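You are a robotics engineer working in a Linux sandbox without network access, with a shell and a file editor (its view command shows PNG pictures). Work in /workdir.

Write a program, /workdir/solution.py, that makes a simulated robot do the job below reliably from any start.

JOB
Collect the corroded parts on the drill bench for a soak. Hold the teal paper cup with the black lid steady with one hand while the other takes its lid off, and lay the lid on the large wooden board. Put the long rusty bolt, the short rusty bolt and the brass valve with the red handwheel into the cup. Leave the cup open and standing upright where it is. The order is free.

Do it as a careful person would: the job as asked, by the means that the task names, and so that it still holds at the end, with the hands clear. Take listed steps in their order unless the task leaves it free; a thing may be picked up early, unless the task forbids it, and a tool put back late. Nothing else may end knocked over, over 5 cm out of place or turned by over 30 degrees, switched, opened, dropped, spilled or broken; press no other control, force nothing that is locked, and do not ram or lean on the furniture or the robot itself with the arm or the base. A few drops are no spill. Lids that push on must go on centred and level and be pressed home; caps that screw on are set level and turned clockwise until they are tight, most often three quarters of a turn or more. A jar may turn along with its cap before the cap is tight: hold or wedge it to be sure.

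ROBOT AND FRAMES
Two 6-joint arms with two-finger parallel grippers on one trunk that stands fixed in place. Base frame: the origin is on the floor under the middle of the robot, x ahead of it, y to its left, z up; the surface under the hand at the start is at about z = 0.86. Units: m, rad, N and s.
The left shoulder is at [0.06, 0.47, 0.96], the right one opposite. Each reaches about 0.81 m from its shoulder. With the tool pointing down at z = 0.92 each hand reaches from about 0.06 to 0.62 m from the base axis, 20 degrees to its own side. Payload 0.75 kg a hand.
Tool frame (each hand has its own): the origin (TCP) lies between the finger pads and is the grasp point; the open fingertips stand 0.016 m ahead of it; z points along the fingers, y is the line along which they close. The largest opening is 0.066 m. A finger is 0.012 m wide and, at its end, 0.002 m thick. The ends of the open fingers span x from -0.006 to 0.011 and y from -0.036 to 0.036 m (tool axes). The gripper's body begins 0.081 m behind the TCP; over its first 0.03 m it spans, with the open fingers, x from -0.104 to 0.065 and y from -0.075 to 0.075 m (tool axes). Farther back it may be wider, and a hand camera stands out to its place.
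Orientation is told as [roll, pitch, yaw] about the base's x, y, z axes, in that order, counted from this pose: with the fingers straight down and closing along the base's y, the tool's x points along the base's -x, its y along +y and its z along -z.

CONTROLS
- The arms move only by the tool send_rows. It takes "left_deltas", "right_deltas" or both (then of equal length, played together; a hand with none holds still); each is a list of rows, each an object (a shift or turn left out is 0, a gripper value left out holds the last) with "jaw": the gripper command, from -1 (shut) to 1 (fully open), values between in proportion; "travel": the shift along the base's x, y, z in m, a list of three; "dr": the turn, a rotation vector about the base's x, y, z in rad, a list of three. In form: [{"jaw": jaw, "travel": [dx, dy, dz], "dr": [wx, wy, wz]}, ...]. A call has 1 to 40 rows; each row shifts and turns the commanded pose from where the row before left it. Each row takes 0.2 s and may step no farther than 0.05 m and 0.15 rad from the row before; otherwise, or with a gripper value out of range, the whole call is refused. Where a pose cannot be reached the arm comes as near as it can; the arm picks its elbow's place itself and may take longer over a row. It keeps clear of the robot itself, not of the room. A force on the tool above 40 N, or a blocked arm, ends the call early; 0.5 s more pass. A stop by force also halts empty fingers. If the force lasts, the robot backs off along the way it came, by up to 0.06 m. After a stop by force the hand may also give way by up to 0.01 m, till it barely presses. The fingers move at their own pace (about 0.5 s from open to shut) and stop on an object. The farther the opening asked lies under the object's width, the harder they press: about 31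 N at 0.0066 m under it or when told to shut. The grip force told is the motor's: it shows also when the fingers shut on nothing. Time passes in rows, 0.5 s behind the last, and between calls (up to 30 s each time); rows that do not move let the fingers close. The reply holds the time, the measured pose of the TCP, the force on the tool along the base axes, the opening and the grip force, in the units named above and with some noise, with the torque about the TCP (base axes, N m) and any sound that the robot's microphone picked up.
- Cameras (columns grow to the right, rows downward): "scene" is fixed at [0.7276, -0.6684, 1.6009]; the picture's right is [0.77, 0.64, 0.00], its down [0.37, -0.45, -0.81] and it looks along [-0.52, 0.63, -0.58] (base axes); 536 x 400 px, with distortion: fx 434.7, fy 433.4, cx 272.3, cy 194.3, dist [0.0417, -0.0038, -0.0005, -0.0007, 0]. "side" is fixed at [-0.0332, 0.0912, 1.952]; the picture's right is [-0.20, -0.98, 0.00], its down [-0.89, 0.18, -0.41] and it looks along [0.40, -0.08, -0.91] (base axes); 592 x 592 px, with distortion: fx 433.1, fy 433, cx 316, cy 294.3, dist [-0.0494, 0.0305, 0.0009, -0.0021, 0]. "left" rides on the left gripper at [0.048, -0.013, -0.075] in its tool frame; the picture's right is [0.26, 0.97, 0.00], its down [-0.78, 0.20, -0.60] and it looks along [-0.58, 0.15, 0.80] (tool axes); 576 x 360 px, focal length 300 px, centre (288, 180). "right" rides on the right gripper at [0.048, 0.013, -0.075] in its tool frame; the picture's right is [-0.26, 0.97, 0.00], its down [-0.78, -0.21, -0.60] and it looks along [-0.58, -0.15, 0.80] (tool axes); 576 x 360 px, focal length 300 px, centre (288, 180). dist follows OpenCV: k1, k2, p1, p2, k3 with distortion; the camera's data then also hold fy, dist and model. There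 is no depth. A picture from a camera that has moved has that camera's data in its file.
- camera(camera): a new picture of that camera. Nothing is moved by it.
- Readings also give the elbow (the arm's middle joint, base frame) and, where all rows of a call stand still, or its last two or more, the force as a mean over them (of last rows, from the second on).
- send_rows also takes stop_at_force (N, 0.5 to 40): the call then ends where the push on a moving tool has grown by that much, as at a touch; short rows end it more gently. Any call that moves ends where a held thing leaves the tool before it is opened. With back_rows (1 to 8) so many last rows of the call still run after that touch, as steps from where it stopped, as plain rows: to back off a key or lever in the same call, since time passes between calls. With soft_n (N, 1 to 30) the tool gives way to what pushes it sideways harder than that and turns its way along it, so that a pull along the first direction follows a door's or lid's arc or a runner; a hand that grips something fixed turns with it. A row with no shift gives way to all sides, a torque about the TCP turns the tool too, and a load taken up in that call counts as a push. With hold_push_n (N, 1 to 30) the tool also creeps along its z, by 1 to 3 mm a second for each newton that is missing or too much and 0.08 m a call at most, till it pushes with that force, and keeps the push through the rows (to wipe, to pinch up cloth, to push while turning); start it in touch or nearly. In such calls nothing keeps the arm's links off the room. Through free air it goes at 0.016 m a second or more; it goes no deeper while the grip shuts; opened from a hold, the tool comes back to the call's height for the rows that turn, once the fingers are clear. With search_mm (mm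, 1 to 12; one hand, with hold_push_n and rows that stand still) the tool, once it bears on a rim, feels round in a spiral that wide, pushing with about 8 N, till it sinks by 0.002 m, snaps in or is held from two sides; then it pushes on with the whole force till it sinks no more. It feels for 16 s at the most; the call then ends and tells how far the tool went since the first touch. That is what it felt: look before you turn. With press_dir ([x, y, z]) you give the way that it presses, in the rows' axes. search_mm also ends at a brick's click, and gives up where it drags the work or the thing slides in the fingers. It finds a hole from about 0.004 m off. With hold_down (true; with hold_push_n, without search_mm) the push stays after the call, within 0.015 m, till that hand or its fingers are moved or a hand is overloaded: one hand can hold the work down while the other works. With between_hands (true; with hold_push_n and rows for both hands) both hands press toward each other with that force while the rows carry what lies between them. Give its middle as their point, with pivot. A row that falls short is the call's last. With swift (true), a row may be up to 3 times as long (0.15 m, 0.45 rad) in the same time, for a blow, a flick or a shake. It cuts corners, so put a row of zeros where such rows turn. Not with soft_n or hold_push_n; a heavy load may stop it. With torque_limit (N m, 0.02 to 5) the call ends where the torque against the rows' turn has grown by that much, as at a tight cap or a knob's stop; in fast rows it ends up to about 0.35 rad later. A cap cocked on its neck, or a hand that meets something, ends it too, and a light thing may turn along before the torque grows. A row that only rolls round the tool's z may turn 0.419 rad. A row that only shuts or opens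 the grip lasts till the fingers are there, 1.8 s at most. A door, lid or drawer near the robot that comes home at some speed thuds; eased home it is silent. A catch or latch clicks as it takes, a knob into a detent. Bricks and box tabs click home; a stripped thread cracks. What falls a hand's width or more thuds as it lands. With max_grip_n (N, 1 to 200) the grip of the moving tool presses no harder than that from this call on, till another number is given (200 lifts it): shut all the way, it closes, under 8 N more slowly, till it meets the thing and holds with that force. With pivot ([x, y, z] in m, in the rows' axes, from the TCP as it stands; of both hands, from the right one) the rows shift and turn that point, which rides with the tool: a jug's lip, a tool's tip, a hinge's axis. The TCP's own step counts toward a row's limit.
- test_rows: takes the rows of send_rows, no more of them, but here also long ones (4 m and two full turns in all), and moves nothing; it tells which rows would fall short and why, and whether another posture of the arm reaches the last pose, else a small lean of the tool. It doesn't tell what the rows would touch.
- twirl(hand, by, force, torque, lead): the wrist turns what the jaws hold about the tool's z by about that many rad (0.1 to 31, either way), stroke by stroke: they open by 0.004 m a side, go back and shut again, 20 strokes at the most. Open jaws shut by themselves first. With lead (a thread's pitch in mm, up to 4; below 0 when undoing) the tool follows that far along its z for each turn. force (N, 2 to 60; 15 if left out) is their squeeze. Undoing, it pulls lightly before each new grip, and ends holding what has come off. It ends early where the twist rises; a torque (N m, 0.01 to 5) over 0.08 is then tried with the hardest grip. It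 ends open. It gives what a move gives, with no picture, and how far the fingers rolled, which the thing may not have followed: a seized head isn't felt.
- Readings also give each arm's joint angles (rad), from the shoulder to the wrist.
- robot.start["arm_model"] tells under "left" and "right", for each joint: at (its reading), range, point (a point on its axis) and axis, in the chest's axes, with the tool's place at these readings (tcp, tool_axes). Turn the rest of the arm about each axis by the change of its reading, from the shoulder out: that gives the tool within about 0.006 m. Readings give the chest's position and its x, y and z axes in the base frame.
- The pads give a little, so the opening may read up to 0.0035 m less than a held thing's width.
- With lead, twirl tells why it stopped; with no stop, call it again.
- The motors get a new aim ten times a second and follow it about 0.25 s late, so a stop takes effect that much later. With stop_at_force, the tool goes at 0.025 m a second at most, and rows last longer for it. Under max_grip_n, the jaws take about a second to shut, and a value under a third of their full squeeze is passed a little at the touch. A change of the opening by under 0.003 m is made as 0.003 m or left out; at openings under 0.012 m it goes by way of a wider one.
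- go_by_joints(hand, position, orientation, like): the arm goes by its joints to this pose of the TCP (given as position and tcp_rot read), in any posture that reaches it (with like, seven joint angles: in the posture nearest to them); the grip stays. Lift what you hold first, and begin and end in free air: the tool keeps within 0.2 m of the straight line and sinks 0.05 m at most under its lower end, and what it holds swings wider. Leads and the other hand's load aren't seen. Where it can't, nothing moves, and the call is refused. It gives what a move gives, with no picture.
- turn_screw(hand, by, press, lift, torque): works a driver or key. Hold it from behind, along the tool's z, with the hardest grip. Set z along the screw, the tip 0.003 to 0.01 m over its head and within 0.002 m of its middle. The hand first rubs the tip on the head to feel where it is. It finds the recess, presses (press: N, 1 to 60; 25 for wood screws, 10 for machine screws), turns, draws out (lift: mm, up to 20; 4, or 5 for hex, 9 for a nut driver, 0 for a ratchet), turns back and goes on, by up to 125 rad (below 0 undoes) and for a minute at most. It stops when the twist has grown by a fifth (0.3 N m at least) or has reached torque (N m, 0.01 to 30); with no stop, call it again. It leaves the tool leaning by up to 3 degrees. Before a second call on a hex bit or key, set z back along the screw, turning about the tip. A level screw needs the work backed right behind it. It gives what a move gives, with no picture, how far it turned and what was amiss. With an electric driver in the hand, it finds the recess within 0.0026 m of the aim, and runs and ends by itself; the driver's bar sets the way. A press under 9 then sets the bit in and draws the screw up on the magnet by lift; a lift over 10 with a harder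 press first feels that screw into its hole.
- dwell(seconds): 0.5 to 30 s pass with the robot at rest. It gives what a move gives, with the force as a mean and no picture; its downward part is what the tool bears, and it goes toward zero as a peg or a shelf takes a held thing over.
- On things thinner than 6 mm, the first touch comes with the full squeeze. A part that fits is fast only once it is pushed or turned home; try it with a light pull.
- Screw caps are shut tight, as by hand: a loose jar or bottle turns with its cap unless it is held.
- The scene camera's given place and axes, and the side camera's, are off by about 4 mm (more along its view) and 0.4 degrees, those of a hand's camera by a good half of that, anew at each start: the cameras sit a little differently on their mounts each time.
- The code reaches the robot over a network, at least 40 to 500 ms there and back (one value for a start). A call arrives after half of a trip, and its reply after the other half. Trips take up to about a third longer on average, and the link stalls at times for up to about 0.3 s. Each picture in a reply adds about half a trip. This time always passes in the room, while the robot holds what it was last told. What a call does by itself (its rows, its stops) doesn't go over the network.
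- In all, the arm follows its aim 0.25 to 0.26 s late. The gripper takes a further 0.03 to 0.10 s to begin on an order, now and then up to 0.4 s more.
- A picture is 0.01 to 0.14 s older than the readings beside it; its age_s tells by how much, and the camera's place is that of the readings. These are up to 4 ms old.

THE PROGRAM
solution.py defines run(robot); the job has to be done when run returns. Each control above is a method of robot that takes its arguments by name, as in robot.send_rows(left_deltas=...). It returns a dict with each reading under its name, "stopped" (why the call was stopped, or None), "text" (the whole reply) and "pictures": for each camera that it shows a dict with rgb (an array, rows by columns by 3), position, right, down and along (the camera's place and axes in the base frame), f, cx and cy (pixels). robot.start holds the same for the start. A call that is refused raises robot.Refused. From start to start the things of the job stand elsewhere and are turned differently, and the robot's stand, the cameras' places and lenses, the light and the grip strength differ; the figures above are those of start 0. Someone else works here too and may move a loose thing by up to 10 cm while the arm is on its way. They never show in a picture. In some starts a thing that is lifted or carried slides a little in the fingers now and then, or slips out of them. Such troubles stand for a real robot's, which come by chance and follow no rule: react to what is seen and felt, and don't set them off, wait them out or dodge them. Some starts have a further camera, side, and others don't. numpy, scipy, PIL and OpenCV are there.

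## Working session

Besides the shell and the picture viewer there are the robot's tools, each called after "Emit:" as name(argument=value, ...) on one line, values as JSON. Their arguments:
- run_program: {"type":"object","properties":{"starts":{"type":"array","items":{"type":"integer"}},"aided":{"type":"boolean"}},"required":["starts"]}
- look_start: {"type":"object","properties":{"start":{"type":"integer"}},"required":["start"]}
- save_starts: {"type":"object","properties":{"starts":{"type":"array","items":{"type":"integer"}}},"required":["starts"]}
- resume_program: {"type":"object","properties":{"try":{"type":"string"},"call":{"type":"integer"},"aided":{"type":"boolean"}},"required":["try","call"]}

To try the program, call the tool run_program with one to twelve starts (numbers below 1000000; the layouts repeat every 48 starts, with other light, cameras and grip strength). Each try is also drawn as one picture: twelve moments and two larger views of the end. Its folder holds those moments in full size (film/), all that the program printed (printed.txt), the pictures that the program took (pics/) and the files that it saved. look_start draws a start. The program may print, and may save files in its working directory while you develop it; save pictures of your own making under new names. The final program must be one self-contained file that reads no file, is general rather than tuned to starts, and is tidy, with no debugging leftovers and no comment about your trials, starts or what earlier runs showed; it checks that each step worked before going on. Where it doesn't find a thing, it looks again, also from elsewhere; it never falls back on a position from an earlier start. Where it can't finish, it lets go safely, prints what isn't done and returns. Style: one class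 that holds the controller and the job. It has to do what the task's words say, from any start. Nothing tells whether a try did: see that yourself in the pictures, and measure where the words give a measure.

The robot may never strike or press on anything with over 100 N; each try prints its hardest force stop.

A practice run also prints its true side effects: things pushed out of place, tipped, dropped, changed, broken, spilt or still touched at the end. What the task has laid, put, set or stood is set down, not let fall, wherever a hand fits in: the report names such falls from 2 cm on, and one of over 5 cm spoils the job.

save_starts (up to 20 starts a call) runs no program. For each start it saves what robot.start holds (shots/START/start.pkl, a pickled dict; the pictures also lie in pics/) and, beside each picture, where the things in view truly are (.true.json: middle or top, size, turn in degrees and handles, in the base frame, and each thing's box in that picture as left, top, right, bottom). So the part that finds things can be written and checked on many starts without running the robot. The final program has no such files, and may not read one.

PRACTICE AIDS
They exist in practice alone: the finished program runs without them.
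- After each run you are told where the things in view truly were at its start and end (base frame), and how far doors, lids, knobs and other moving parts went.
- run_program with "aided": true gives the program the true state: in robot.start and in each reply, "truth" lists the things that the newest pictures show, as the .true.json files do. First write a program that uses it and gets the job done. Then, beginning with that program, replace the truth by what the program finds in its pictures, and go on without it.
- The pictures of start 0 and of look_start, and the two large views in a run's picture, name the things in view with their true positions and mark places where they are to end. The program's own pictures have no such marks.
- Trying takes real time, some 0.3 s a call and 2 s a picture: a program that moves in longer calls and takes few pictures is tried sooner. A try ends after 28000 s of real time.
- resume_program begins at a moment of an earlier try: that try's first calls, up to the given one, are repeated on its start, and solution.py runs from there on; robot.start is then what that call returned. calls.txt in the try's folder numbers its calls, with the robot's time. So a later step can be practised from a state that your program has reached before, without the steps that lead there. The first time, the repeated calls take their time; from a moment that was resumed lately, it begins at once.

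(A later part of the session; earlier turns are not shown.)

```bash
cd /workdir && cat src/a_geometry.py src/b_vision.py
```

```text
"""Takes the lid off the paper cup, lays it on the board and puts the corroded parts into the cup.

The left hand holds the cup and the right hand does the rest. Both arms are first calibrated by
looking at the cup; from then on every pose is a true pose in the base frame (m, rad, N).
"""
import re
from functools import reduce
from itertools import chain, product
from operator import attrgetter
from types import SimpleNamespace

import cv2
import numpy as np
from scipy.ndimage import map_coordinates
from scipy.optimize import least_squares
from scipy.spatial import cKDTree
from scipy.spatial.transform import Rotation

# ---------------------------------------------------------------------------------- the robot

UP = np.array([0.0, 0.0, 1.0])
SIDE = {"left": 1, "right": -1}
OTHER = {"left": "right", "right": "left"}
SHOULDER = {hand: np.array([0.06, 0.47 * side, 0.96]) for hand, side in SIDE.items()}
UPPER_ARM, FOREARM, HAND = np.array([0.05955, 0.0, 0.3]), 0.3, 0.1998
JOINT_LOW = np.array([-3.054, -1.815, 0.3, -3.054, -1.832, -3.054])
JOINT_HIGH = np.array([3.054, 1.221, 3.0, 3.054, 2.199, 3.054])
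JOINT_SWEEP = np.array([0.6, 0.6, 0.45, 0.15, 0.2, 0.12])    # m that the hand moves for a rad
REST = np.array([0.0, -0.7, 1.7, 0.0, 1.9, 0.0])
TOOL_DOWN = np.diag([-1.0, 1.0, -1.0])
WIDE, TIP = 0.066, 0.016                # the full opening; the fingertips' lead on the TCP

# The right hand's camera in the tool frame (columns: right, down, along); the left is its mirror.
CAMERA_PLACE = np.array([0.0476, 0.0127, -0.0747])
CAMERA_AXES = np.array([[-0.256, -0.7758, -0.5767], [0.9667, -0.2054, -0.1528], [0.0, -0.5966, 0.8025]])
# Four edges of the open fingers in that camera: both ends (column, row, tool y) and the outer side.
FINGER_EDGES = (((175.3, 143.0, -0.0385), (116.9, 174.3, -0.044), 1),
                ((196.9, 175.2, -0.0345), (179.8, 259.6, -0.0355), -1),
                ((405.5, 88.4, 0.0385), (490.5, 94.6, 0.044), -1),
                ((395.1, 135.8, 0.0345), (442.2, 224.3, 0.0355), 1))
# Sections of a finger (z, x from, x to, thickness) and the outline of the gripper's body.
FINGER = ((TIP, -0.006, 0.006, 0.003), (-0.002, -0.009, 0.01, 0.007),
          (-0.02, -0.0125, 0.0145, 0.012), (-0.05, -0.02, 0.023, 0.022))
GRIPPER = np.array([(x, y, z) for z, xs, ys in (
    (-0.081, (-0.025, 0.03), (-0.072, -0.036, 0.0, 0.036, 0.072)),
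    (-0.125, (-0.025, 0.03), (-0.072, 0.072)),
    (-0.078, (0.063,), (-0.02, 0.0, 0.02)),
    (-0.105, (-0.104, -0.06), (-0.022, 0.0, 0.022)),
    (-0.14, (-0.12, -0.06, 0.05), (-0.025, 0.025))) for x in xs for y in ys])

# The estimate: for each arm its joint offsets and its camera's shift and turn; then the cup.
ARM_STATE = {"left": slice(0, 12), "right": slice(12, 24)}
CUP_STATE = slice(24, 29)
ARM_DOUBT = [0.02, 0.008, 0.005, 0.06, 0.04, 0.06, 0.0015, 0.0015, 0.003, 0.004, 0.004, 0.004]

# --------------------------------------------------------------------------------- the things

TABLE = 0.86
BENCH_COLOUR = (212, 184, 151)
CELL = 0.004                            # the step of the bench's map
MAP = np.stack(np.broadcast_arrays(np.arange(0.2, 0.88, CELL)[:, None], np.arange(-0.7, 1.0, CELL), TABLE), -1)
# A cup's pose is the middle of the teal wall's foot and the lean of its axis: x, y, z, ax, ay.
CUP_FOOT, CUP_RADIUS, CUP_FLARE, CUP_WALL = TABLE + 0.0025, 0.0305, 0.0838, 0.155
CUP_GRIP, CUP_SQUASH = 14, 0.11         # the force that the cup is held with, and how it flattens it
CUP_LEAD = 0.014                        # how far the held cup's axis lies ahead of the TCP
CUP_RIM, LID_RADIUS, LID_HEIGHT = 0.1595, 0.046, 0.018
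LID_DIP, LID_LEAD = 0.21, 0.047         # the fingers' dip under the lid; its middle's lead on the TCP
DOT_ROWS = np.array([0.0168, 0.0371, 0.1059, 0.1262, 0.1465])
DOT_STEP = np.pi / 6                    # every second row is staggered by half of this
# Each part as balls about the middle of its axis; how far from that it is gripped; the opening to
# take it with; the openings at which it is held; the rolls about its axis at which it can rest.
PARTS = {
    "long bolt": SimpleNamespace(grip=0.032, aside=0.018, wide=0.034, held=(0.006, 0.024), rolls=[0], balls=np.array(
        [(x, 0, 0, 0.006) for x in np.linspace(-0.049, 0.043, 16)] + [(0.047, 0, 0.001, 0.0095)])),
    "short bolt": SimpleNamespace(grip=0.017, aside=-0.018, wide=0.034, held=(0.006, 0.024), rolls=[0], balls=np.array(
        [(x, 0, 0, 0.006) for x in np.linspace(-0.034, 0.028, 11)] + [(0.032, 0, 0.001, 0.0095)])),
    "valve": SimpleNamespace(grip=0.026, aside=0.0, wide=0.052, held=(0.018, 0.046), rolls=[0, 1.44, np.pi], balls=np.array(
        [(x, 0, 0, r) for x, r in ((-0.022, 0.0155), (-0.008, 0.013), (0.008, 0.013), (0.022, 0.0155))]
        + [(0, 0, 0.017, 0.011)] + [(0.0175 * np.cos(a), 0.0175 * np.sin(a), 0.038, 0.003)
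                                    for a in np.arange(16) * np.pi / 8]))}
BOARD_TOP = TABLE + 0.03
# The drill press as boxes about its spindle: base, table, vise, vise screw, chuck, head, feed lever.
DRILL = np.array([[-0.12, -0.095, TABLE, 0.2, 0.095, 0.897], [-0.085, -0.085, 1.025, 0.085, 0.085, 1.05],
                  [-0.08, -0.04, 1.0, 0.2, 0.04, 1.09], [-0.148, -0.032, 1.038, -0.08, 0.032, 1.102],
                  [-0.03, -0.03, 1.09, 0.2, 0.03, 1.3], [-0.08, -0.08, 1.27, 0.3, 0.08, 1.6],
                  [-0.092, -0.12, 1.19, 0.15, -0.08, 1.44]])
DRILL_PLACES = np.array(list(product(np.arange(0.52, 0.62, 0.01), np.arange(0.2, 0.9, 0.01), [0])))
CLUTTER = np.array([[0.2, -1, TABLE, 1, 1, TABLE + 0.06]])   # the layer in which loose things may lie
SEARCH_SPOTS = [(0.45, -0.1), (0.45, -0.35), (0.45, 0.15), (0.65, -0.1), (0.35, 0.35), (0.65, -0.35), (0.65, 0.15)]
# The wall, the robot's mast and the bases of its arms.
ROOM = np.array([[0.86, -2, 0, 2, 2, 3], [-1, -0.12, 0, 0.0, 0.12, 3],
                 [-0.04, 0.37, 0, 0.14, 0.57, 1.0], [-0.04, -0.57, 0, 0.14, -0.37, 1.0]])


# ------------------------------------------------------------------------------------ geometry

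def norm(vector):
    return np.linalg.norm(vector, axis=-1)


def unit(vector):
    return vector / (norm(vector)[..., None] + 1e-12)


def turn(rotation_vector):
    return cv2.Rodrigues(np.array(rotation_vector, float))[0]


def turn_between(first, second):
    return Rotation.from_matrix(second @ first.T).as_rotvec()


def about_z(angle):
    c, s = np.cos(angle), np.sin(angle)
    return np.array([[c, -s, 0], [s, c, 0], [0, 0, 1]])


def about_y(angle):
    c, s = np.cos(angle), np.sin(angle)
    return np.array([[c, 0, s], [0, 1, 0], [-s, 0, c]])


def level(heading):
    """The level unit vector(s) of a heading."""
    return np.stack([np.cos(heading), np.sin(heading), np.zeros_like(heading)], -1)


def heading_of(vector):
    return np.arctan2(vector[1], vector[0])


def tool_axes(heading, dip, roll=0.0):
    """Fingers along the heading, dipping; at roll 0 they close level and the camera is below."""
    return about_z(heading) @ about_y(dip + np.pi / 2) @ about_z(roll)


def slope(function, at, step=1e-5):
    """The Jacobian of a function, by differences."""
    value = function(at)
    return np.stack([(function(at + step * e) - value) / step for e in np.eye(len(at))], -1)


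def forward(hand, q):
    """The TCP, the tool's axes and the elbow at the joint angles q."""
    base = about_z(q[0])
    elbow = SHOULDER[hand] + base @ about_y(q[1]) @ UPPER_ARM
    forearm = base @ about_y(q[1] + q[2])
    axes = forearm @ about_z(q[3]) @ about_y(q[4]) @ about_z(q[5])
    return elbow + FOREARM * forearm[:, 2] + HAND * axes[:, 2], axes, elbow


def inverse(hand, place, axes):
    """The joint angles of a pose, for each of the wrist's two postures that is within range."""
    wrist = place - HAND * axes[:, 2] - SHOULDER[hand]
    upper, crook = norm(UPPER_ARM), np.arctan2(UPPER_ARM[0], UPPER_ARM[2])
    cosine = (wrist @ wrist - upper ** 2 - FOREARM ** 2) / (2 * upper * FOREARM)
    if abs(cosine) > 1:
        return []
    bend = np.arccos(cosine)
    lean = (np.arctan2(norm(wrist[:2]), wrist[2]) - crook
            - np.arctan2(FOREARM * np.sin(bend), upper + FOREARM * cosine))
    arm = [heading_of(wrist), lean, bend + crook]
    m = (about_z(arm[0]) @ about_y(arm[1] + arm[2])).T @ axes
    both = [np.array(arm + [np.arctan2(s * m[1, 2], s * m[0, 2]), s * np.arccos(np.clip(m[2, 2], -1, 1)),
                            np.arctan2(s * m[2, 1], -s * m[2, 0])]) for s in (1, -1)]
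    return [q for q in both if np.all((q > JOINT_LOW + 0.1) & (q < JOINT_HIGH - 0.1))]


def straight(hand, q, place, axes, step=0.02):
    """The joint path along a straight line from q to a pose, or None if the arm can't follow it."""
    start, start_axes, _ = forward(hand, q)
    twist = turn_between(start_axes, axes)
    count = int(max(norm(place - start) / step, norm(twist) / (5 * step))) + 1
    path = []
    for share in np.arange(1, count + 1) / count:
        near = [p for p in inverse(hand, start + share * (place - start), turn(share * twist) @ start_axes)
                if np.abs(p - q).max() < 0.4 and abs(p[4]) > 0.12]
        if not near:
            return None
        q = near[0]
        path.append(q)
    return path


def joint_signs(hand):
    return np.array([-SIDE[hand], 1, 1, -SIDE[hand], 1, -SIDE[hand]])


def joint_play(hand, q):
    """By how much each motor's aim must lead the joint to move it down, and to move it up."""
    place, axes, _ = forward(hand, q)
    reach = norm((place - HAND * axes[:, 2] - SHOULDER[hand])[:2])
    return (np.array([-0.002, -0.095 * reach, -0.011, -0.003, -0.002, -0.003]),
            np.array([0.002, -0.012 * reach, 0.002, 0.003, 0.002, 0.003]))


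def finger_points(opening, side):
    return np.array([(x, side * (opening / 2 + y), z) for z, *xs, thick in FINGER for x in xs for y in (0, thick)])


def camera_mount(hand):
    mirror = np.diag([1, -SIDE[hand], 1])
    return mirror @ CAMERA_PLACE, mirror @ CAMERA_AXES @ np.diag([-SIDE[hand], 1, 1])


def camera_pose(hand, read_q, errors):
    """Where a hand's camera truly is, given the joint readings and that arm's estimated errors."""
    place, axes, _ = forward(hand, read_q + errors[:6])
    seat, seat_axes = camera_mount(hand)
    return place + axes @ (seat + seat_axes @ errors[6:9]), axes @ seat_axes @ turn(errors[9:])


def arm_balls(hand, q, opening, load=None):
    """The arm as balls (x, y, z, radius), with those of a load that are given in the tool frame."""
    place, axes, elbow = forward(hand, q)
    tool = np.vstack([finger_points(opening, 1), finger_points(opening, -1), GRIPPER])
    tool = np.c_[tool, np.zeros(len(tool))]
    if load is not None:
        tool = np.vstack([tool, load])
    wrist = place - HAND * axes[:, 2]
    links = np.vstack([np.linspace(elbow, wrist, 7), np.linspace(SHOULDER[hand], elbow, 5)[2:-1],
                       wrist + np.outer([0.045, 0.09], axes[:, 2])])
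    return np.vstack([np.c_[place + tool[:, :3] @ axes.T, tool[:, 3]], np.c_[links, np.full(len(links), 0.04)]])


def gap_to_boxes(balls, boxes):
    """The least gap between balls and upright boxes (low corner, high corner)."""
    if not len(boxes):
        return np.inf
    out = np.maximum(boxes[:, :3] - balls[:, None, :3], balls[:, None, :3] - boxes[:, 3:])
    return ((norm(np.maximum(out, 0)) + np.minimum(out.max(-1), 0)).min(1) - balls[:, 3]).min()


def gap_to_balls(balls, others):
    if not len(others):
        return np.inf
    return (norm(balls[:, None, :3] - others[:, :3]) - balls[:, None, 3] - others[:, 3]).min()


def cup_axes(cup):
    axis = unit(np.array([cup[3], cup[4], 1.0]))
    first = unit(np.cross([0, 1, 0], axis))
    return np.c_[first, np.cross(axis, first), axis]


def cup_frame(cup, squash):
    """The cup's axes as a grip flattens them; the squash is its direction, as long as its share."""
    return (np.eye(3) - np.outer(squash, unit(squash))) @ cup_axes(cup)


def on_cup(cup, angle, height, radius=None, squash=0 * UP):
    """Points of the cup's wall, or at another radius about its axis."""
    radius = CUP_RADIUS + CUP_FLARE * height if radius is None else radius
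    local = np.stack(np.broadcast_arrays(radius * np.cos(angle), radius * np.sin(angle), height), -1)
    return cup[:3] + local @ cup_frame(cup, squash).T


def gap_to_cup(balls, cup, height):
    local = (balls[:, :3] - cup[:3]) @ cup_axes(cup)
    aside = norm(local[:, :2]) - np.minimum(CUP_RADIUS + 0.1 * local[:, 2], LID_RADIUS)
    above = local[:, 2] - height
    inside = np.minimum(np.maximum(aside, above), 0)
    return (np.hypot(np.maximum(aside, 0), np.maximum(above, 0)) + inside - balls[:, 3]).min()


def cup_balls(cup):
    heights = np.linspace(0.03, CUP_RIM - 0.01, 5)
    return np.c_[on_cup(cup, 0, heights, 0), CUP_RADIUS + 0.004 + CUP_FLARE * heights]


def lid_balls(middle, axes):
    """The lid as a ring of balls in the plane of the first two axes."""
    return np.c_[middle + 0.035 * level(np.arange(10) * np.pi / 5) @ axes.T, np.full(10, 0.013)]


def part_pose(part):
    """The origin and axes of a part that rests on its support, rolled about its length."""
    balls, axes = PARTS[part.name].balls, about_z(part.heading) @ turn([part.roll, 0, 0])
    return np.r_[part.place, part.support - (balls[:, :3] @ axes[2] - balls[:, 3]).min()], axes


def part_balls(part):
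    (origin, axes), balls = part_pose(part), PARTS[part.name].balls
    return np.c_[origin + balls[:, :3] @ axes.T, balls[:, 3]]


def in_tool(balls, place, axes):
    return np.c_[(balls[:, :3] - place) @ axes, balls[:, 3]]


# ------------------------------------------------------------------------------------ pictures

def make_view(picture):
    left, _, right = np.linalg.svd(np.array([picture["right"], picture["down"], picture["along"]], float).T)
    rgb = np.asarray(picture["rgb"], np.float32)
    lens = [[picture["f"], 0, picture["cx"] - 0.5], [0, picture.get("fy", picture["f"]), picture["cy"] - 0.5], [0, 0, 1]]
    return SimpleNamespace(rgb=rgb, place=np.array(picture["position"], float), axes=left @ right,
                           lens=np.array(lens, float), dist=np.array(picture.get("dist", np.zeros(5)), float),
                           hidden=np.zeros(rgb.shape[:2], np.uint8), hand=None, read_q=None, squash=0 * UP)


def project(view, points):
    local = (points - view.place) @ view.axes
    x, y = np.moveaxis(local[..., :2] / np.maximum(local[..., 2:], 1e-3), -1, 0)
    k1, k2, p1, p2, k3 = view.dist
    r = np.minimum(x * x + y * y, 2.0)
    gain = 1 + r * (k1 + r * (k2 + r * k3))
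    bent = np.stack([x * gain + 2 * p1 * x * y + p2 * (r + 2 * x * x),
                     y * gain + 2 * p2 * x * y + p1 * (r + 2 * y * y)], -1)
    return np.clip(bent * np.diag(view.lens)[:2] + view.lens[:2, 2], -5000, 5000)


def rays(view, pixels):
    flat = cv2.undistortPoints(np.array(pixels, float).reshape(-1, 1, 2), view.lens, view.dist)[:, 0]
    return unit(np.c_[flat, np.ones(len(flat))] @ view.axes.T)


def at_height(view, pixels, height):
    """Where the rays of these pixels meet a level plane."""
    along = rays(view, pixels)
    return view.place + along * (height - view.place[2]) / along[:, 2:]


def sample(image, pixels, outside=0.0):
    return map_coordinates(image, [pixels[..., 1], pixels[..., 0]], order=1, cval=outside, output=np.float32)


def paint_hull(mask, pixels):
    cv2.fillConvexPoly(mask, cv2.convexHull(np.round(pixels).astype(np.int32).reshape(-1, 2)), 1)
    return mask


def paint_arm(view, balls):
    """Marks what an arm hides in a view."""
    balls = balls[(balls[:, :3] - view.place) @ view.axes[:, 2] > 0.03]
    sizes = (balls[:, 3] + 0.018) * view.lens[0, 0] / ((balls[:, :3] - view.place) @ view.axes[:, 2])
    for middle, size in zip(project(view, balls[:, :3]), sizes):
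        cv2.circle(view.hidden, (int(middle[0]), int(middle[1])), int(size), 1, -1)


def grown(mask, pixels):
    return cv2.dilate(mask.astype(np.uint8), np.ones((2 * pixels + 1,) * 2, np.uint8)) > 0


def finger_edge_shifts(view):
    """How far each end of the four finger edges lies from its nominal place (px; nan if unclear)."""
    brightness = view.rgb.max(2)[:, ::-SIDE[view.hand]] + 25
    along, across = np.linspace(0, 1, 30), np.arange(-22, 22.1, 0.25)
    shifts = np.full((len(FINGER_EDGES), 2), np.nan)
    for i, (first, last, side) in enumerate(FINGER_EDGES):
        line = np.linspace(first[:2], last[:2], len(along))
        outward = side * unit(line[-1] - line[0]) @ [[0, 1], [-1, 0]]
        profile = sample(brightness, line[:, None] + across[:, None] * outward, 255)
        rise = profile[:, 8:] / profile[:, :-8]
        clear = rise.max(1) > 1.65
        if clear.sum() < 20:
            continue
        near = np.abs(np.arange(len(across) - 1) - rise.argmax(1)[:, None] - 4) < 12
        weight = np.maximum(np.diff(profile), 0) ** 2 * near + 1e-9
        found = weight @ (across[:-1] + 0.125) / weight.sum(1)
        fit = np.polyfit(along[clear], found[clear], 1)
        if np.std((found - np.polyval(fit, along))[clear]) < 0.4:
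            shifts[i] = np.polyval(fit, [0, 1])
    return shifts.ravel()


def finger_edge_slopes(hand, focal=300.0):
    """How those shifts follow the camera's shift and turn on its mount."""
    rows = []
    for first, last, side in FINGER_EDGES:
        outward = side * unit(np.subtract(last, first)[:2]) @ [[0, 1], [-1, 0]]
        for column, row, y in (first, last):
            ray = np.array([(column - 287.5) / focal, (row - 179.5) / focal, 1])
            depth = (y - CAMERA_PLACE[1]) / (CAMERA_AXES @ ray)[1]
            mirror = [-SIDE[hand], 1, 1]
            by_shift = -focal / depth * np.append(outward, -outward @ ray[:2]) * mirror
            rows.append(np.r_[by_shift, np.cross(ray * depth * mirror, by_shift)])
    return np.array(rows)


def bench_colours(view):
    """The colours of the well lit parts of the bench top in a view."""
    pixels = project(view, MAP[27:150:3, 25:350:3].reshape(-1, 3))
    colours = np.stack([sample(channel, pixels) for channel in cv2.split(view.rgb)], -1)
    colours = colours[(sample(view.hidden, pixels, 1) < 0.5) & (colours[:, 0] > 1.02 * colours[:, 2] + 5)]
    return colours[colours[:, 1] > 0.65 * np.percentile(colours[:, 1], 85)] if len(colours) else colours


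def balance(view, bench):
    """Adds masks of colours to a view; they go by log ratios to the bench's colour."""
    red, light, blue = cv2.split(np.log(cv2.GaussianBlur(view.rgb, (0, 0), 0.7) / np.float32(bench) + 0.02))
    red, blue = red - light, blue - light
    warmth, hue = red - blue, red + blue
    view.light, view.red, view.blue = light, red, blue
    view.teal = (red < -0.24) & (blue < -0.5 * red + 0.03) & (blue > -0.2)
    view.bench = (warmth < 0.15) & (light > -0.7) & ((warmth > -0.17) | (light > -0.1)) & ~view.teal
    view.wood = (warmth > 0.17) & (hue < 0.2) & ~view.teal
    view.grey = (warmth < 0.05) & ~view.bench & ~view.teal
    view.rust = (warmth > 0.12) & (light < -0.45) & (hue > 0.03) & (red < 0.5)
    view.brass = (warmth > 0.1) & (light < -0.35) & (hue < 0.03) & ~view.teal
    view.wheel = (red > 0.45) & (hue > 0.4)


def cup_guesses(view):
    """Upright cups that would explain the teal patches on the bench, the largest first."""
    _, _, stats, middles = cv2.connectedComponentsWithStats(view.teal.astype(np.uint8))
    guesses = []
    for i in 1 + np.argsort(-stats[1:, 4]):
        x, y, z = at_height(view, middles[i], CUP_FOOT + 0.07)[0]
        area = stats[i, 4] * (norm([x, y, z] - view.place) / view.lens[0, 0]) ** 2
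        if 0.15 < x < 0.8 and abs(y) < 0.7 and 0.0006 < area < 0.03 and stats[i, 4] > 60:
            guesses.append(np.array([x, y, CUP_FOOT, 0, 0]))
    return guesses[:3]


def cup_outline(view, cup, count=40):
    """The teal wall's outline in a view: its pixels and their outward normals."""
    eye = np.linalg.solve(cup_frame(cup, view.squash), view.place - cup[:3])
    facing = heading_of(eye)
    half = np.arccos(min((CUP_RADIUS + CUP_FLARE * eye[2]) / norm(eye[:2]), 0.999))
    share, ones = (np.arange(count) + 0.5) / count, np.ones(count)
    angle = facing + half * np.r_[-ones, 0.9 * (2 * share - 1), ones, 0.85 * (1 - 2 * share)]
    height = CUP_WALL * np.r_[0.94 * share[::-1], 0 * ones, 0.94 * share, ones]
    pixels = project(view, on_cup(cup, angle, height, squash=view.squash))
    along = np.gradient(pixels.reshape(4, count, 2), axis=1).reshape(-1, 2)
    return pixels, unit(along) @ [[0, 1], [-1, 0]]


def teal_border(view, near):
    """The border of the teal patches in a region, as far as nothing in front of them cuts it."""
    _, labels = cv2.connectedComponents(view.teal.astype(np.uint8))
    counts = np.bincount(labels[near & view.teal], minlength=2)
    if counts.max() < 40:
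        return np.zeros((0, 2))
    patch = np.isin(labels, np.flatnonzero(counts > 0.08 * counts.max())).astype(np.uint8)
    border = np.vstack(cv2.findContours(patch, cv2.RETR_EXTERNAL, cv2.CHAIN_APPROX_NONE)[0])[:, 0]
    unsure = np.pad(view.hidden[3:-3, 3:-3], 3, constant_values=1) > 0
    dented = ~grown(paint_hull(np.zeros_like(patch), border) == 0, 2)
    green, mask = view.rgb[..., 1], patch.astype(np.float32)
    outer = cv2.blur(green * (1 - mask), (5, 5)) / (cv2.blur(1 - mask, (5, 5)) + 1e-6)
    inner = cv2.blur(green * mask, (7, 7)) / (cv2.blur(mask, (7, 7)) + 1e-6)
    border = border[~(unsure | dented & (outer > 0.85 * inner))[border[:, 1], border[:, 0]]]
    return border[::1 + len(border) // 300].astype(float)


def fit_cup_outline(view, guess, doubt):
    """The cup whose outline fits the teal border, and the share of the border that it explains."""
    near = grown(paint_hull(np.zeros_like(view.hidden), cup_outline(view, guess)[0]), 15)
    border = teal_border(view, near)
    if len(border) < 30:
        return None, 0.0
    cup, stiffness = guess, np.diag(1 / np.square(doubt))
    for scale in np.geomspace(30, 0.8, 18):
        pixels, normals = cup_outline(view, cup)
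        nearest = cKDTree(pixels).query(border)[1]
        miss = ((border - pixels[nearest]) * normals[nearest]).sum(1)
        jacobian = slope(lambda c: (cup_outline(view, c)[0] * normals).sum(1), cup)[nearest]
        weighted = jacobian.T * 0.1 / (scale + miss ** 2 / scale) ** 2
        cup = cup + np.linalg.solve(weighted @ jacobian + stiffness, weighted @ miss - stiffness @ (cup - guess))
    return cup, np.mean(np.abs(miss) < 1.5)


def white_dots(view):
    """The middles of the whole, elliptic white dots on teal ground."""
    teal = view.teal
    count, labels, stats, _ = cv2.connectedComponentsWithStats((~teal).astype(np.uint8), connectivity=4)
    dots = []
    for i in range(1, count):
        x, y, width, height, area = stats[i]
        if not 12 <= area <= 1500 or min(x, y, teal.shape[1] - x - width, teal.shape[0] - y - height) < 4:
            continue
        window = np.s_[y - 3:y + height + 3, x - 3:x + width + 3]
        blob, red = labels[window] == i, view.rgb[window][..., 0]
        dark, bright = np.median(red[grown(blob, 3) & teal[window]]), np.percentile(red[blob], 80)
        if bright < 1.3 * dark + 5:
            continue
        m = cv2.moments(np.clip(2 * (red - dark) / (bright - dark) - 0.5, 0, 1) * grown(blob, 1))
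        if m["m00"] > 5 and m["m00"] ** 2 > 0.9 * 4 * np.pi * np.sqrt(max(m["mu20"] * m["mu02"] - m["mu11"] ** 2, 0)):
            dots.append((x - 3 + m["m10"] / m["m00"], y - 3 + m["m01"] / m["m00"]))
    return np.array(dots).reshape(-1, 2)


def fit_cup_dots(view, cup):
    """The cup's pose and its covariance from the printed dots, starting from a near pose."""
    dots = white_dots(view)
    if len(dots) < 6:
        return None
    flattened = 1.0
    for _ in range(3):
        to_cup = np.linalg.inv(cup_frame(cup, flattened * view.squash)).T
        eye, along = (view.place - cup[:3]) @ to_cup, rays(view, dots) @ to_cup
        radius = CUP_RADIUS + CUP_FLARE * eye[2]
        a = norm(along[:, :2]) ** 2 - (CUP_FLARE * along[:, 2]) ** 2
        b = along[:, :2] @ eye[:2] - CUP_FLARE * along[:, 2] * radius
        c = eye[:2] @ eye[:2] - radius ** 2
        hits = eye + along * ((-b - np.sqrt(np.maximum(b * b - a * c, 0))) / a)[:, None]
        row = np.abs(hits[:, 2:] - DOT_ROWS).argmin(1)
        angle, stagger = heading_of(hits.T), row % 2 * DOT_STEP / 2
        sure = np.abs(hits[:, 2] - DOT_ROWS[row]) < 0.005
        phase = np.angle(np.exp(12j * (angle - stagger))[sure].sum()) / 12
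        printed = stagger + np.round((angle - stagger - phase) / DOT_STEP) * DOT_STEP
        sure &= np.abs(angle - printed - phase) < 0.08
        if sure.sum() < 6:
            return None

        def misses(x, start=cup):
            points = on_cup(x[:5], printed[sure] + x[5], DOT_ROWS[row[sure]], squash=x[6] * view.squash)
            return np.r_[(project(view, points) - dots[sure]).ravel(), (x[:5] - start) * [10, 10, 10, 3, 3], x[6] - 1]

        fit = least_squares(misses, np.r_[cup, phase, flattened], x_scale=[1e-3] * 3 + [1e-2] * 3 + [0.1],
                            loss="cauchy", f_scale=0.4)
        cup, flattened = fit.x[:5], fit.x[6]
    if np.sum(norm(fit.fun[:-6].reshape(-1, 2)) < 0.8) < max(6, 0.7 * sure.sum()):
        return None
    view.flattened = flattened
    return cup, 0.09 * np.linalg.inv(fit.jac.T @ fit.jac + 1e-6 * np.eye(7))[:5, :5]
```

```bash
cd /workdir && cat src/c_things.py; sed -n 1,215p src/d_controller.py
```

```text
def on_map(view, mask, height):
    """A view's mask as it falls on the bench's map at a height; hidden cells are left out."""
    pixels = project(view, MAP + (height - TABLE) * UP).astype(np.float32)
    steep = view.place[2] - height > 0.4 * norm(MAP[..., :2] - view.place[:2])
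    return steep & (cv2.remap((mask & (view.hidden == 0)).astype(np.uint8), pixels, None, cv2.INTER_NEAREST) > 0)


def closed(mask, gap):
    """A mask on the map with its gaps up to this width filled."""
    return cv2.morphologyEx(mask.astype(np.uint8), cv2.MORPH_CLOSE, np.ones((int(gap / CELL) | 1,) * 2)) > 0


def opened(mask, width):
    """A mask on the map without what is narrower than this."""
    return ~closed(~mask, width)


def wood_evidence(view):
    """For each cell of the map: 1 if the view shows a piece of wood on it, -1 if bare bench, else 0."""
    wood = np.all([closed(on_map(view, view.wood, z), 0.02) for z in (TABLE + 0.003, BOARD_TOP)], axis=0)
    bare = on_map(view, view.bench, TABLE) | on_map(view, view.bench, BOARD_TOP)
    return np.where(wood & (MAP[..., 0] > 0.33), 1.0, -1.0 * bare)


def distances(mask):
    """How far each cell of the map lies inside a mask (m)."""
    return CELL * cv2.distanceTransform(np.pad(mask, 1, "edge").astype(np.uint8), cv2.DIST_L2, 5)[1:-1, 1:-1]


def map_value(field, points):
    cells = np.clip(np.round((points[..., :2] - MAP[0, 0, :2]) / CELL).astype(int), 0, np.array(field.shape) - 1)
    return field[cells[..., 0], cells[..., 1]]


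def drill_evidence(view):
    """How much more dark than bright bench the drill's outline would cover at each of its places (m2)."""
    votes = ((1.0 * view.grey - (view.bench & (view.light > -0.3))) * (view.hidden == 0))[::4, ::4]
    ground = at_height(view, 4 * np.argwhere(np.ones_like(votes))[:, ::-1], TABLE)
    on_bench = ((ground - view.place) @ view.axes[:, 2] > 0) & np.all(np.abs(ground[:, :2] - [0.57, 0.5]) < [0.24, 0.6], 1)
    votes *= on_bench.reshape(votes.shape)
    corners = np.array([list(product(*box.reshape(2, 3).T)) for box in DRILL[:3]])
    covered = [votes[reduce(paint_hull, boxes, np.zeros(votes.shape, np.uint8)) > 0].sum()
               for boxes in project(view, DRILL_PLACES[:, None, None] + corners) / 4]
    return covered * (4 * norm(DRILL_PLACES + TABLE * UP - view.place) / view.lens[0, 0]) ** 2


def cover(view, balls, pixels):
    """How much of each pixel the balls cover."""
    radii = balls[:, 3] * view.lens[0, 0] / np.maximum((balls[:, :3] - view.place) @ view.axes[:, 2], 0.02)
    offsets = pixels[:, None] - project(view, balls[:, :3])
    return np.clip(radii + 0.5 - np.sqrt(np.einsum("ijk,ijk->ij", offsets, offsets)), 0, 1)


def fit_part(view, guesses):
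    """Moves the best of the guessed parts till its outline covers the most of its colours.

    Shares of that outline's area: found is on those colours, missed on bare ground, beside left out.
    """
    name, middle = guesses[0].name, np.r_[guesses[0].place, guesses[0].support + 0.015]
    scale = view.lens[0, 0] / max((middle - view.place) @ view.axes[:, 2], 0.05)
    steps = np.arange(-0.13 * scale, 0.13 * scale, max(1, round(0.0018 * scale)))
    pixels = np.round(project(view, middle) + np.stack(np.meshgrid(steps, steps), -1).reshape(-1, 2))
    reach = np.vstack([part_balls(guess) for guess in guesses]) + [0, 0, 0, 0.018]
    pixels = pixels[cover(view, reach[::1 + len(reach) // 60], pixels).max(1) > 0]
    free = view.hidden == 0
    colours = (view.brass, view.wheel) if name == "valve" else (view.rust,)
    match = np.stack([sample(colour & free, pixels) for colour in colours], -1)
    ground = sample((view.bench | view.wood) & free, pixels) * (1 - match.max(1))
    wheel = PARTS[name].balls[:, 2] > 0.03

    def rated(part, way=0.0, angle=0.0):
        part = SimpleNamespace(**{**vars(part), "place": part.place + way, "heading": part.heading + angle})
        covered = cover(view, part_balls(part), pixels)
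        rim = covered[:, wheel].max(1, initial=0)
        body = covered[:, ~wheel].max(1) * (1 - rim)
        sums = (body @ match.max(1) + rim @ match[:, -1], body @ ground + rim @ (ground + match[:, 0]),
                (1 - body - rim) @ match.max(1))
        part.found, part.missed, part.beside = np.array(sums) / ((body + rim).sum() + 1e-6)
        part.score = sums[0] - sums[1]
        return part

    def refined(part):
        for step in (0.006, 0.003, 0.0015, 0.0007):
            for _ in range(6):
                along = step * level(part.heading)[:2]
                moves = ((along, 0), (along[::-1] * [-1, 1], 0), (0 * along, step / 0.03))
                best = max((rated(part, sign * way, sign * angle) for way, angle in moves for sign in (1, -1)), key=score)
                if best.score <= part.score:
                    break
                part = best
        return part

    score = attrgetter("score")
    part = max(map(refined, sorted(map(rated, guesses), key=score)[-3:]), key=score)
    ring = cover(view, part_balls(part) + [0, 0, 0, 0.01], pixels).max(1) - cover(view, part_balls(part), pixels).max(1)
    part.clear = ring @ ground / (ring.sum() + 1e-6)
    part.whole = min(part.found, part.clear) > (0.5 if name == "valve" else 0.7) and part.beside < 0.5
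    part.near = view.hand is not None
    return part


def patches(view, mask, least, most):
    """The pixels of each patch of a mask that lies on the bench and is of about this area (m2)."""
    count, labels = cv2.connectedComponents(grown(mask & (view.hidden == 0), 1).astype(np.uint8))
    for i in np.flatnonzero(np.bincount(labels[mask], minlength=count) > 8):
        pixels = np.argwhere((labels == i) & mask)[:, ::-1]
        middle = at_height(view, pixels.mean(0), TABLE + 0.02)[0]
        area = len(pixels) * ((middle - view.place) @ view.axes[:, 2] / view.lens[0, 0]) ** 2
        steep = view.place[2] - TABLE > 0.45 * norm(middle - view.place) and (middle - view.place) @ view.axes[:, 2] > 0
        if i and steep and least < area < most and 0.22 < middle[0] < 0.8 and abs(middle[1]) < 0.68:
            yield pixels


def find_parts(view, names, wood):
    """The best fit of each of these parts that a view shows as a whole, on the bench or on the wood."""
    def guess(name, place, heading, roll=0.0):
        return SimpleNamespace(name=name, place=place[:2], heading=heading, roll=roll, support=support)

    def support_of(pixels):
        return BOARD_TOP if map_value(wood, at_height(view, pixels.mean(0), BOARD_TOP + 0.01)[0]) > 0.01 else TABLE

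    fits = []
    for pixels in patches(view, view.rust & ~grown(view.wheel, 2), 0.0003, 0.003) if set(names) - {"valve"} else ():
        support = support_of(pixels)
        points = at_height(view, pixels, support + 0.008)
        along = np.linalg.svd(points - points.mean(0), full_matrices=False)[2][0]
        first, last = np.percentile((points - points.mean(0)) @ along, [1, 99])
        name, half = ("long bolt", 0.054) if last - first > 0.092 else ("short bolt", 0.039)
        if name in names and 0.05 < last - first < 0.14:
            fits.append(fit_part(view, [guess(name, points.mean(0) + along * (end - sign * half), heading_of(along) + flip)
                                        for end, sign in ((first, -1), (last, 1)) for flip in (0, np.pi)]))
    for pixels in patches(view, view.wheel, 0.00005, 0.002) if "valve" in names else ():
        support, guesses = support_of(pixels), []
        for heading, roll in product(np.arange(12) * np.pi / 6, PARTS["valve"].rolls):
            origin, axes = part_pose(guess("valve", np.zeros(2), heading, roll))
            hub = origin + 0.038 * axes[:, 2]
            guesses.append(guess("valve", at_height(view, pixels.mean(0), hub[2])[0] - hub, heading, roll))
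        fits.append(fit_part(view, guesses))
    return {fit.name: fit for fit in sorted(fits, key=lambda fit: fit.found - fit.missed - fit.beside) if fit.whole}


def find_lid(view, height):
    """The middle of the lid if a view shows it lying at this height, else None."""
    dark = on_map(view, view.grey, height + 0.012)
    other = on_map(view, view.bench | view.wood, height + 0.012)
    radius = CELL * norm(np.moveaxis(np.mgrid[-18:19, -18:19], 0, -1))
    disc, ring = radius < LID_RADIUS - 0.004, (radius > LID_RADIUS + 0.012) & (radius < LID_RADIUS + 0.025)
    inside, outside = (cv2.filter2D(1.0 * dark - other, -1, kernel / kernel.sum()) for kernel in (disc, ring))
    best = np.unravel_index((inside - outside).argmax(), inside.shape)
    return np.r_[MAP[best][:2], height] if inside[best] > 0.6 and outside[best] < -0.6 else None


class SoakJob:
    """The controller of both arms, and the job."""

    def __init__(self, robot):
        self.robot = robot
        self.reading = robot.start
        self.cameras = [name for name in robot.start["pictures"] if name not in SIDE]
        self.state = np.zeros(29)
        self.doubt = np.diag(np.square(2 * ARM_DOUBT + [0.03, 0.03, 0.0005, 0.001, 0.001]))
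        self.aim = {hand: self.read_joints(hand) for hand in SIDE}
        self.load = {hand: None for hand in SIDE}
        self.colours = {}
        self.views = []
        self.drill = None
        self.wood_votes = np.zeros(MAP.shape[:2])
        self.wood = self.wood_votes - 1         # how far each cell of the map lies inside the wood
        self.parts = {}                         # those that have been found on the bench
        self.wanted = list(PARTS)               # those that aren't in the cup yet
        self.cup_height = CUP_RIM + LID_HEIGHT
        self.cup_home = None
        self.cup_held = False
        self.lid_loose = False
        self.lid = None                         # where it lies, once it has been laid down

    # ---------------------------------------------------------------------------- the estimate

    @property
    def cup(self):
        return self.state[CUP_STATE].copy()

    def errors(self, hand):
        return self.state[ARM_STATE[hand]]

    def read_joints(self, hand, place=None):
        """The joint readings, steadied by the more exact reading of the TCP's place."""
        q = np.delete(self.reading[f"{hand}_joint angles"], 2) * joint_signs(hand)
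        jacobian = slope(lambda angles: forward(hand, angles)[0], q)
        miss = self.reading[f"{hand}_position"] - forward(hand, q)[0]
        return q + jacobian.T @ np.linalg.solve(jacobian @ jacobian.T + 0.01 * np.eye(3), miss)

    def joints(self, hand):
        return self.read_joints(hand) + self.errors(hand)[:6]

    def pose(self, hand):
        return forward(hand, self.joints(hand))[:2]

    def opening(self, hand):
        return self.reading[f"{hand}_opening"]

    def balls(self, hand):
        return arm_balls(hand, self.joints(hand), self.opening(hand), self.load[hand])

    def learn(self, expected, measured, noise, gate=30.0):
        """An iterated Kalman update; a measurement that contradicts the estimate is turned down."""
        state = self.state
        for _ in range(3):
            jacobian = slope(expected, state)
            miss = measured - expected(state) + jacobian @ (state - self.state)
            weight = np.linalg.inv(jacobian @ self.doubt @ jacobian.T + noise)
            gain = self.doubt @ jacobian.T @ weight
            state = self.state + gain @ miss
        if miss @ weight @ miss > gate:
            return False
        self.state, self.doubt = state, self.doubt - gain @ jacobian @ self.doubt
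        self.doubt = (self.doubt + self.doubt.T) / 2
        return True

    def doubt_cup(self, shift=0.1, lean=0.0):
        self.doubt[CUP_STATE, CUP_STATE] += np.diag(np.square([shift, shift, 0.03 * lean, lean, lean]))

    # --------------------------------------------------------------------------------- looking

    def look(self, camera, picture=None):
        view = make_view(picture or self.call("camera", camera=camera)["pictures"][camera])
        if camera in SIDE:
            seat, seat_axes = camera_mount(camera)
            axes, q = view.axes @ seat_axes.T, self.read_joints(camera)
            exact = [p for p in inverse(camera, view.place - axes @ seat, axes) if np.abs(p - q).max() < 0.02]
            view.hand, view.read_q, view.opening = camera, exact[0] if exact else q, self.opening(camera)
            self.place_view(view)
            place, axes = self.pose(camera)
            for side in (1, -1):
                paint_hull(view.hidden, project(view, place + finger_points(view.opening, side) @ axes.T))
        for hand in SIDE:
            if hand != camera:
                paint_arm(view, self.balls(hand))
        view.hidden = grown(view.hidden, 5).astype(np.uint8)
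        view.squash = self.cup_held * CUP_SQUASH * unit(self.pose("left")[1][:, 1] * [1, 1, 0])
        colours = bench_colours(view)
        unclipped = colours[colours.max(1) < 250]
        if len(unclipped) > 400 or camera not in self.colours and len(unclipped) > 20:
            self.colours.setdefault(camera, []).append(np.median(unclipped, 0))
        bench = np.median(self.colours.get(camera, [BENCH_COLOUR]), 0)
        balance(view, bench * (np.median(colours[:, 1]) / bench[1] if len(colours) > 100 else 1))
        self.views.append(view)
        return view

    def place_view(self, view):
        if view.hand:
            view.place, view.axes = camera_pose(view.hand, view.read_q, self.errors(view.hand))

    def sight_cup(self, view):
        """Learns from a hand camera's view of the cup; tells whether it shows the cup at all."""
        def expected(state):
            place, axes = camera_pose(view.hand, view.read_q, state[ARM_STATE[view.hand]])
            change, cup = view.axes @ axes.T, state[CUP_STATE]
            axis = change @ cup_axes(cup)[:, 2]
            return np.r_[view.place + change @ (cup[:3] - place), axis[:2] / axis[2]]

        outlines = (fit_cup_outline(view, guess, [0.03, 0.03, 0.03, 0.08, 0.08])[0]
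                    for guess in [self.cup] + cup_guesses(view))
        for rough in chain(outlines, [self.cup] * self.cup_held):
            fit = rough is not None and fit_cup_dots(view, rough)
            if not fit:
                continue
            noise = fit[1] + np.diag(np.square([0.0006] * 3 + [0.002] * 2))
            for shift, lean in ((0, 0), (0.1, 0), (0, 0.1)):
                self.doubt_cup(shift, lean)
                if self.learn(expected, fit[0], noise):
                    view.cup_moved = shift + lean > 0
                    self.place_view(view)
                    return True
        return False

    def viewpoints(self, hand, target, headings, dips, rolls, distance):
        """Free arm postures whose camera sees the target between the fingers."""
        seat, seat_axes = camera_mount(hand)
        sight = unit(seat_axes @ [0.04 * -SIDE[hand], -0.12, 1])
        world, outward = self.world(hand), heading_of(target - SHOULDER[hand])
        found = []
        for heading, dip, roll in product(headings, dips, rolls):
            axes = tool_axes(outward + heading, dip, roll) @ about_y(np.arctan2(-sight[0], sight[2]))
            found += inverse(hand, target - axes @ (seat + distance * sight), axes)
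        return [q for q in found if abs(q[4]) > 0.2 and self.clearance(hand, q, world) > 0.03]

    # ---------------------------------------------------------------------------- keeping clear

    def world(self, hand, without=(), opening=None):
        """What this hand has to keep clear of; 'without' names what it is meant to touch."""
        other = self.balls(OTHER[hand])
        other[:, 3] = np.maximum(other[:, 3], 0.01)
        balls = [other] + [part_balls(part) for name, part in self.parts.items() if name not in without]
        if self.lid is not None and "lid" not in without:
            balls.append(lid_balls(self.lid + 0.008 * UP, np.eye(3)))
        boxes = [ROOM, DRILL + self.drill] + ([] if "bench" in without else [CLUTTER])
        return SimpleNamespace(boxes=np.vstack(boxes), balls=np.vstack(balls), opening=opening or self.opening(hand),
                               load=None if "load" in without else self.load[hand], without=without, cup=self.cup)

    def clearance(self, hand, q, world):
        balls = arm_balls(hand, q, world.opening, world.load)
        body = np.vstack([balls[32:32 + len(GRIPPER)], balls[-11:]])
        over_bench, by_cup = (body if name in world.without else balls for name in ("bench", "cup"))
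        aside, above = -map_value(self.wood, balls), balls[:, 2] - BOARD_TOP
        to_wood = np.hypot(np.maximum(aside, 0), np.maximum(above, 0)) + np.minimum(np.maximum(aside, above), 0)
        gaps = [(over_bench[:, 2] - over_bench[:, 3]).min() - TABLE, (to_wood - balls[:, 3]).min(),
                gap_to_boxes(np.delete(balls, [-4, -3], 0), world.boxes),
                gap_to_balls(balls, world.balls), gap_to_cup(by_cup, world.cup, self.cup_height)]
        if gap_to_balls(balls[:-11], balls[-11:-5]) < 0 or gap_to_balls(balls[:-11], balls[-4:-2]) < 0:
            gaps.append(-0.01)
        return min(gaps)

    def route(self, hand, goal):
        """Postures that lead to the goal by straight joint moves through free air, or None."""
        start, world = self.joints(hand), self.world(hand)
        ends = [(forward(hand, q)[0], self.clearance(hand, q, world)) for q in (start, goal)]
        known = {}

        def free(first, last):
            key = first.tobytes() + last.tobytes()
            if key not in known:
                known[key] = all(
                    self.clearance(hand, q, world) > min(0.03, *(
                        gap - 0.004 + 0.15 * norm(forward(hand, q)[0] - place) for place, gap in ends))
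                    for q in np.linspace(first, last, 2 + int(norm((last - first) * JOINT_SWEEP) / 0.02)))
            return known[key]

        def near(q):
            lifts = [q + [swing, back, bend, 0, 0, 0] for swing, back, bend in
                     product((0, -0.3, 0.3), (-0.15, -0.35, -0.6), (-0.25, 0, 0.3))]
            return [q] + [p for p in lifts if np.all((p > JOINT_LOW) & (p < JOINT_HIGH))
                          and self.clearance(hand, p, world) > 0.03]

        if free(start, goal):
            return [goal]
        routes = [[start, out, back, goal] for out, back in product(near(start), near(goal))]
        for way in sorted(routes, key=lambda way: norm(np.diff(way, axis=0) * JOINT_SWEEP).sum()):
            if free(way[0], way[1]) and free(way[2], way[3]) and free(way[1], way[2]):
                return [q for before, q in zip(way, way[1:]) if q is not before]
        return None

    def plan(self, hand, options, world, margin=0.008, keep=4, from_here=False):
        """The best options, each a cost and poses to pass on straight lines, that the arm can follow."""
        start, plans = self.joints(hand), []
        rated = [(option.cost + 0.3 * norm((q - start) * JOINT_SWEEP), q, option)
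                 for option in options for q in ([start] if from_here else inverse(hand, *option.poses[0]))]
        for cost, first, option in sorted(rated, key=lambda entry: entry[0]):
            if len(plans) >= keep and cost > sorted(plan.cost for plan in plans)[keep - 1]:
                break
            path = [first]
            for pose in option.poses[0 if from_here else 1:]:
                line = straight(hand, path[-1], *pose)
                if line is None:
                    break
                path += line
            else:
                gap = min(self.clearance(hand, q, world) for q in path)
                if gap > margin:
                    kink = min(abs(q[4]) for q in path)
                    cost += 20 * max(0.025 - gap, 0) + 2 * max(0.35 - kink, 0)
                    plans.append(SimpleNamespace(**{**vars(option), "cost": cost, "first": first}))
        return sorted(plans, key=lambda plan: plan.cost)[:keep]

    def begin(self, hand, plans):
```

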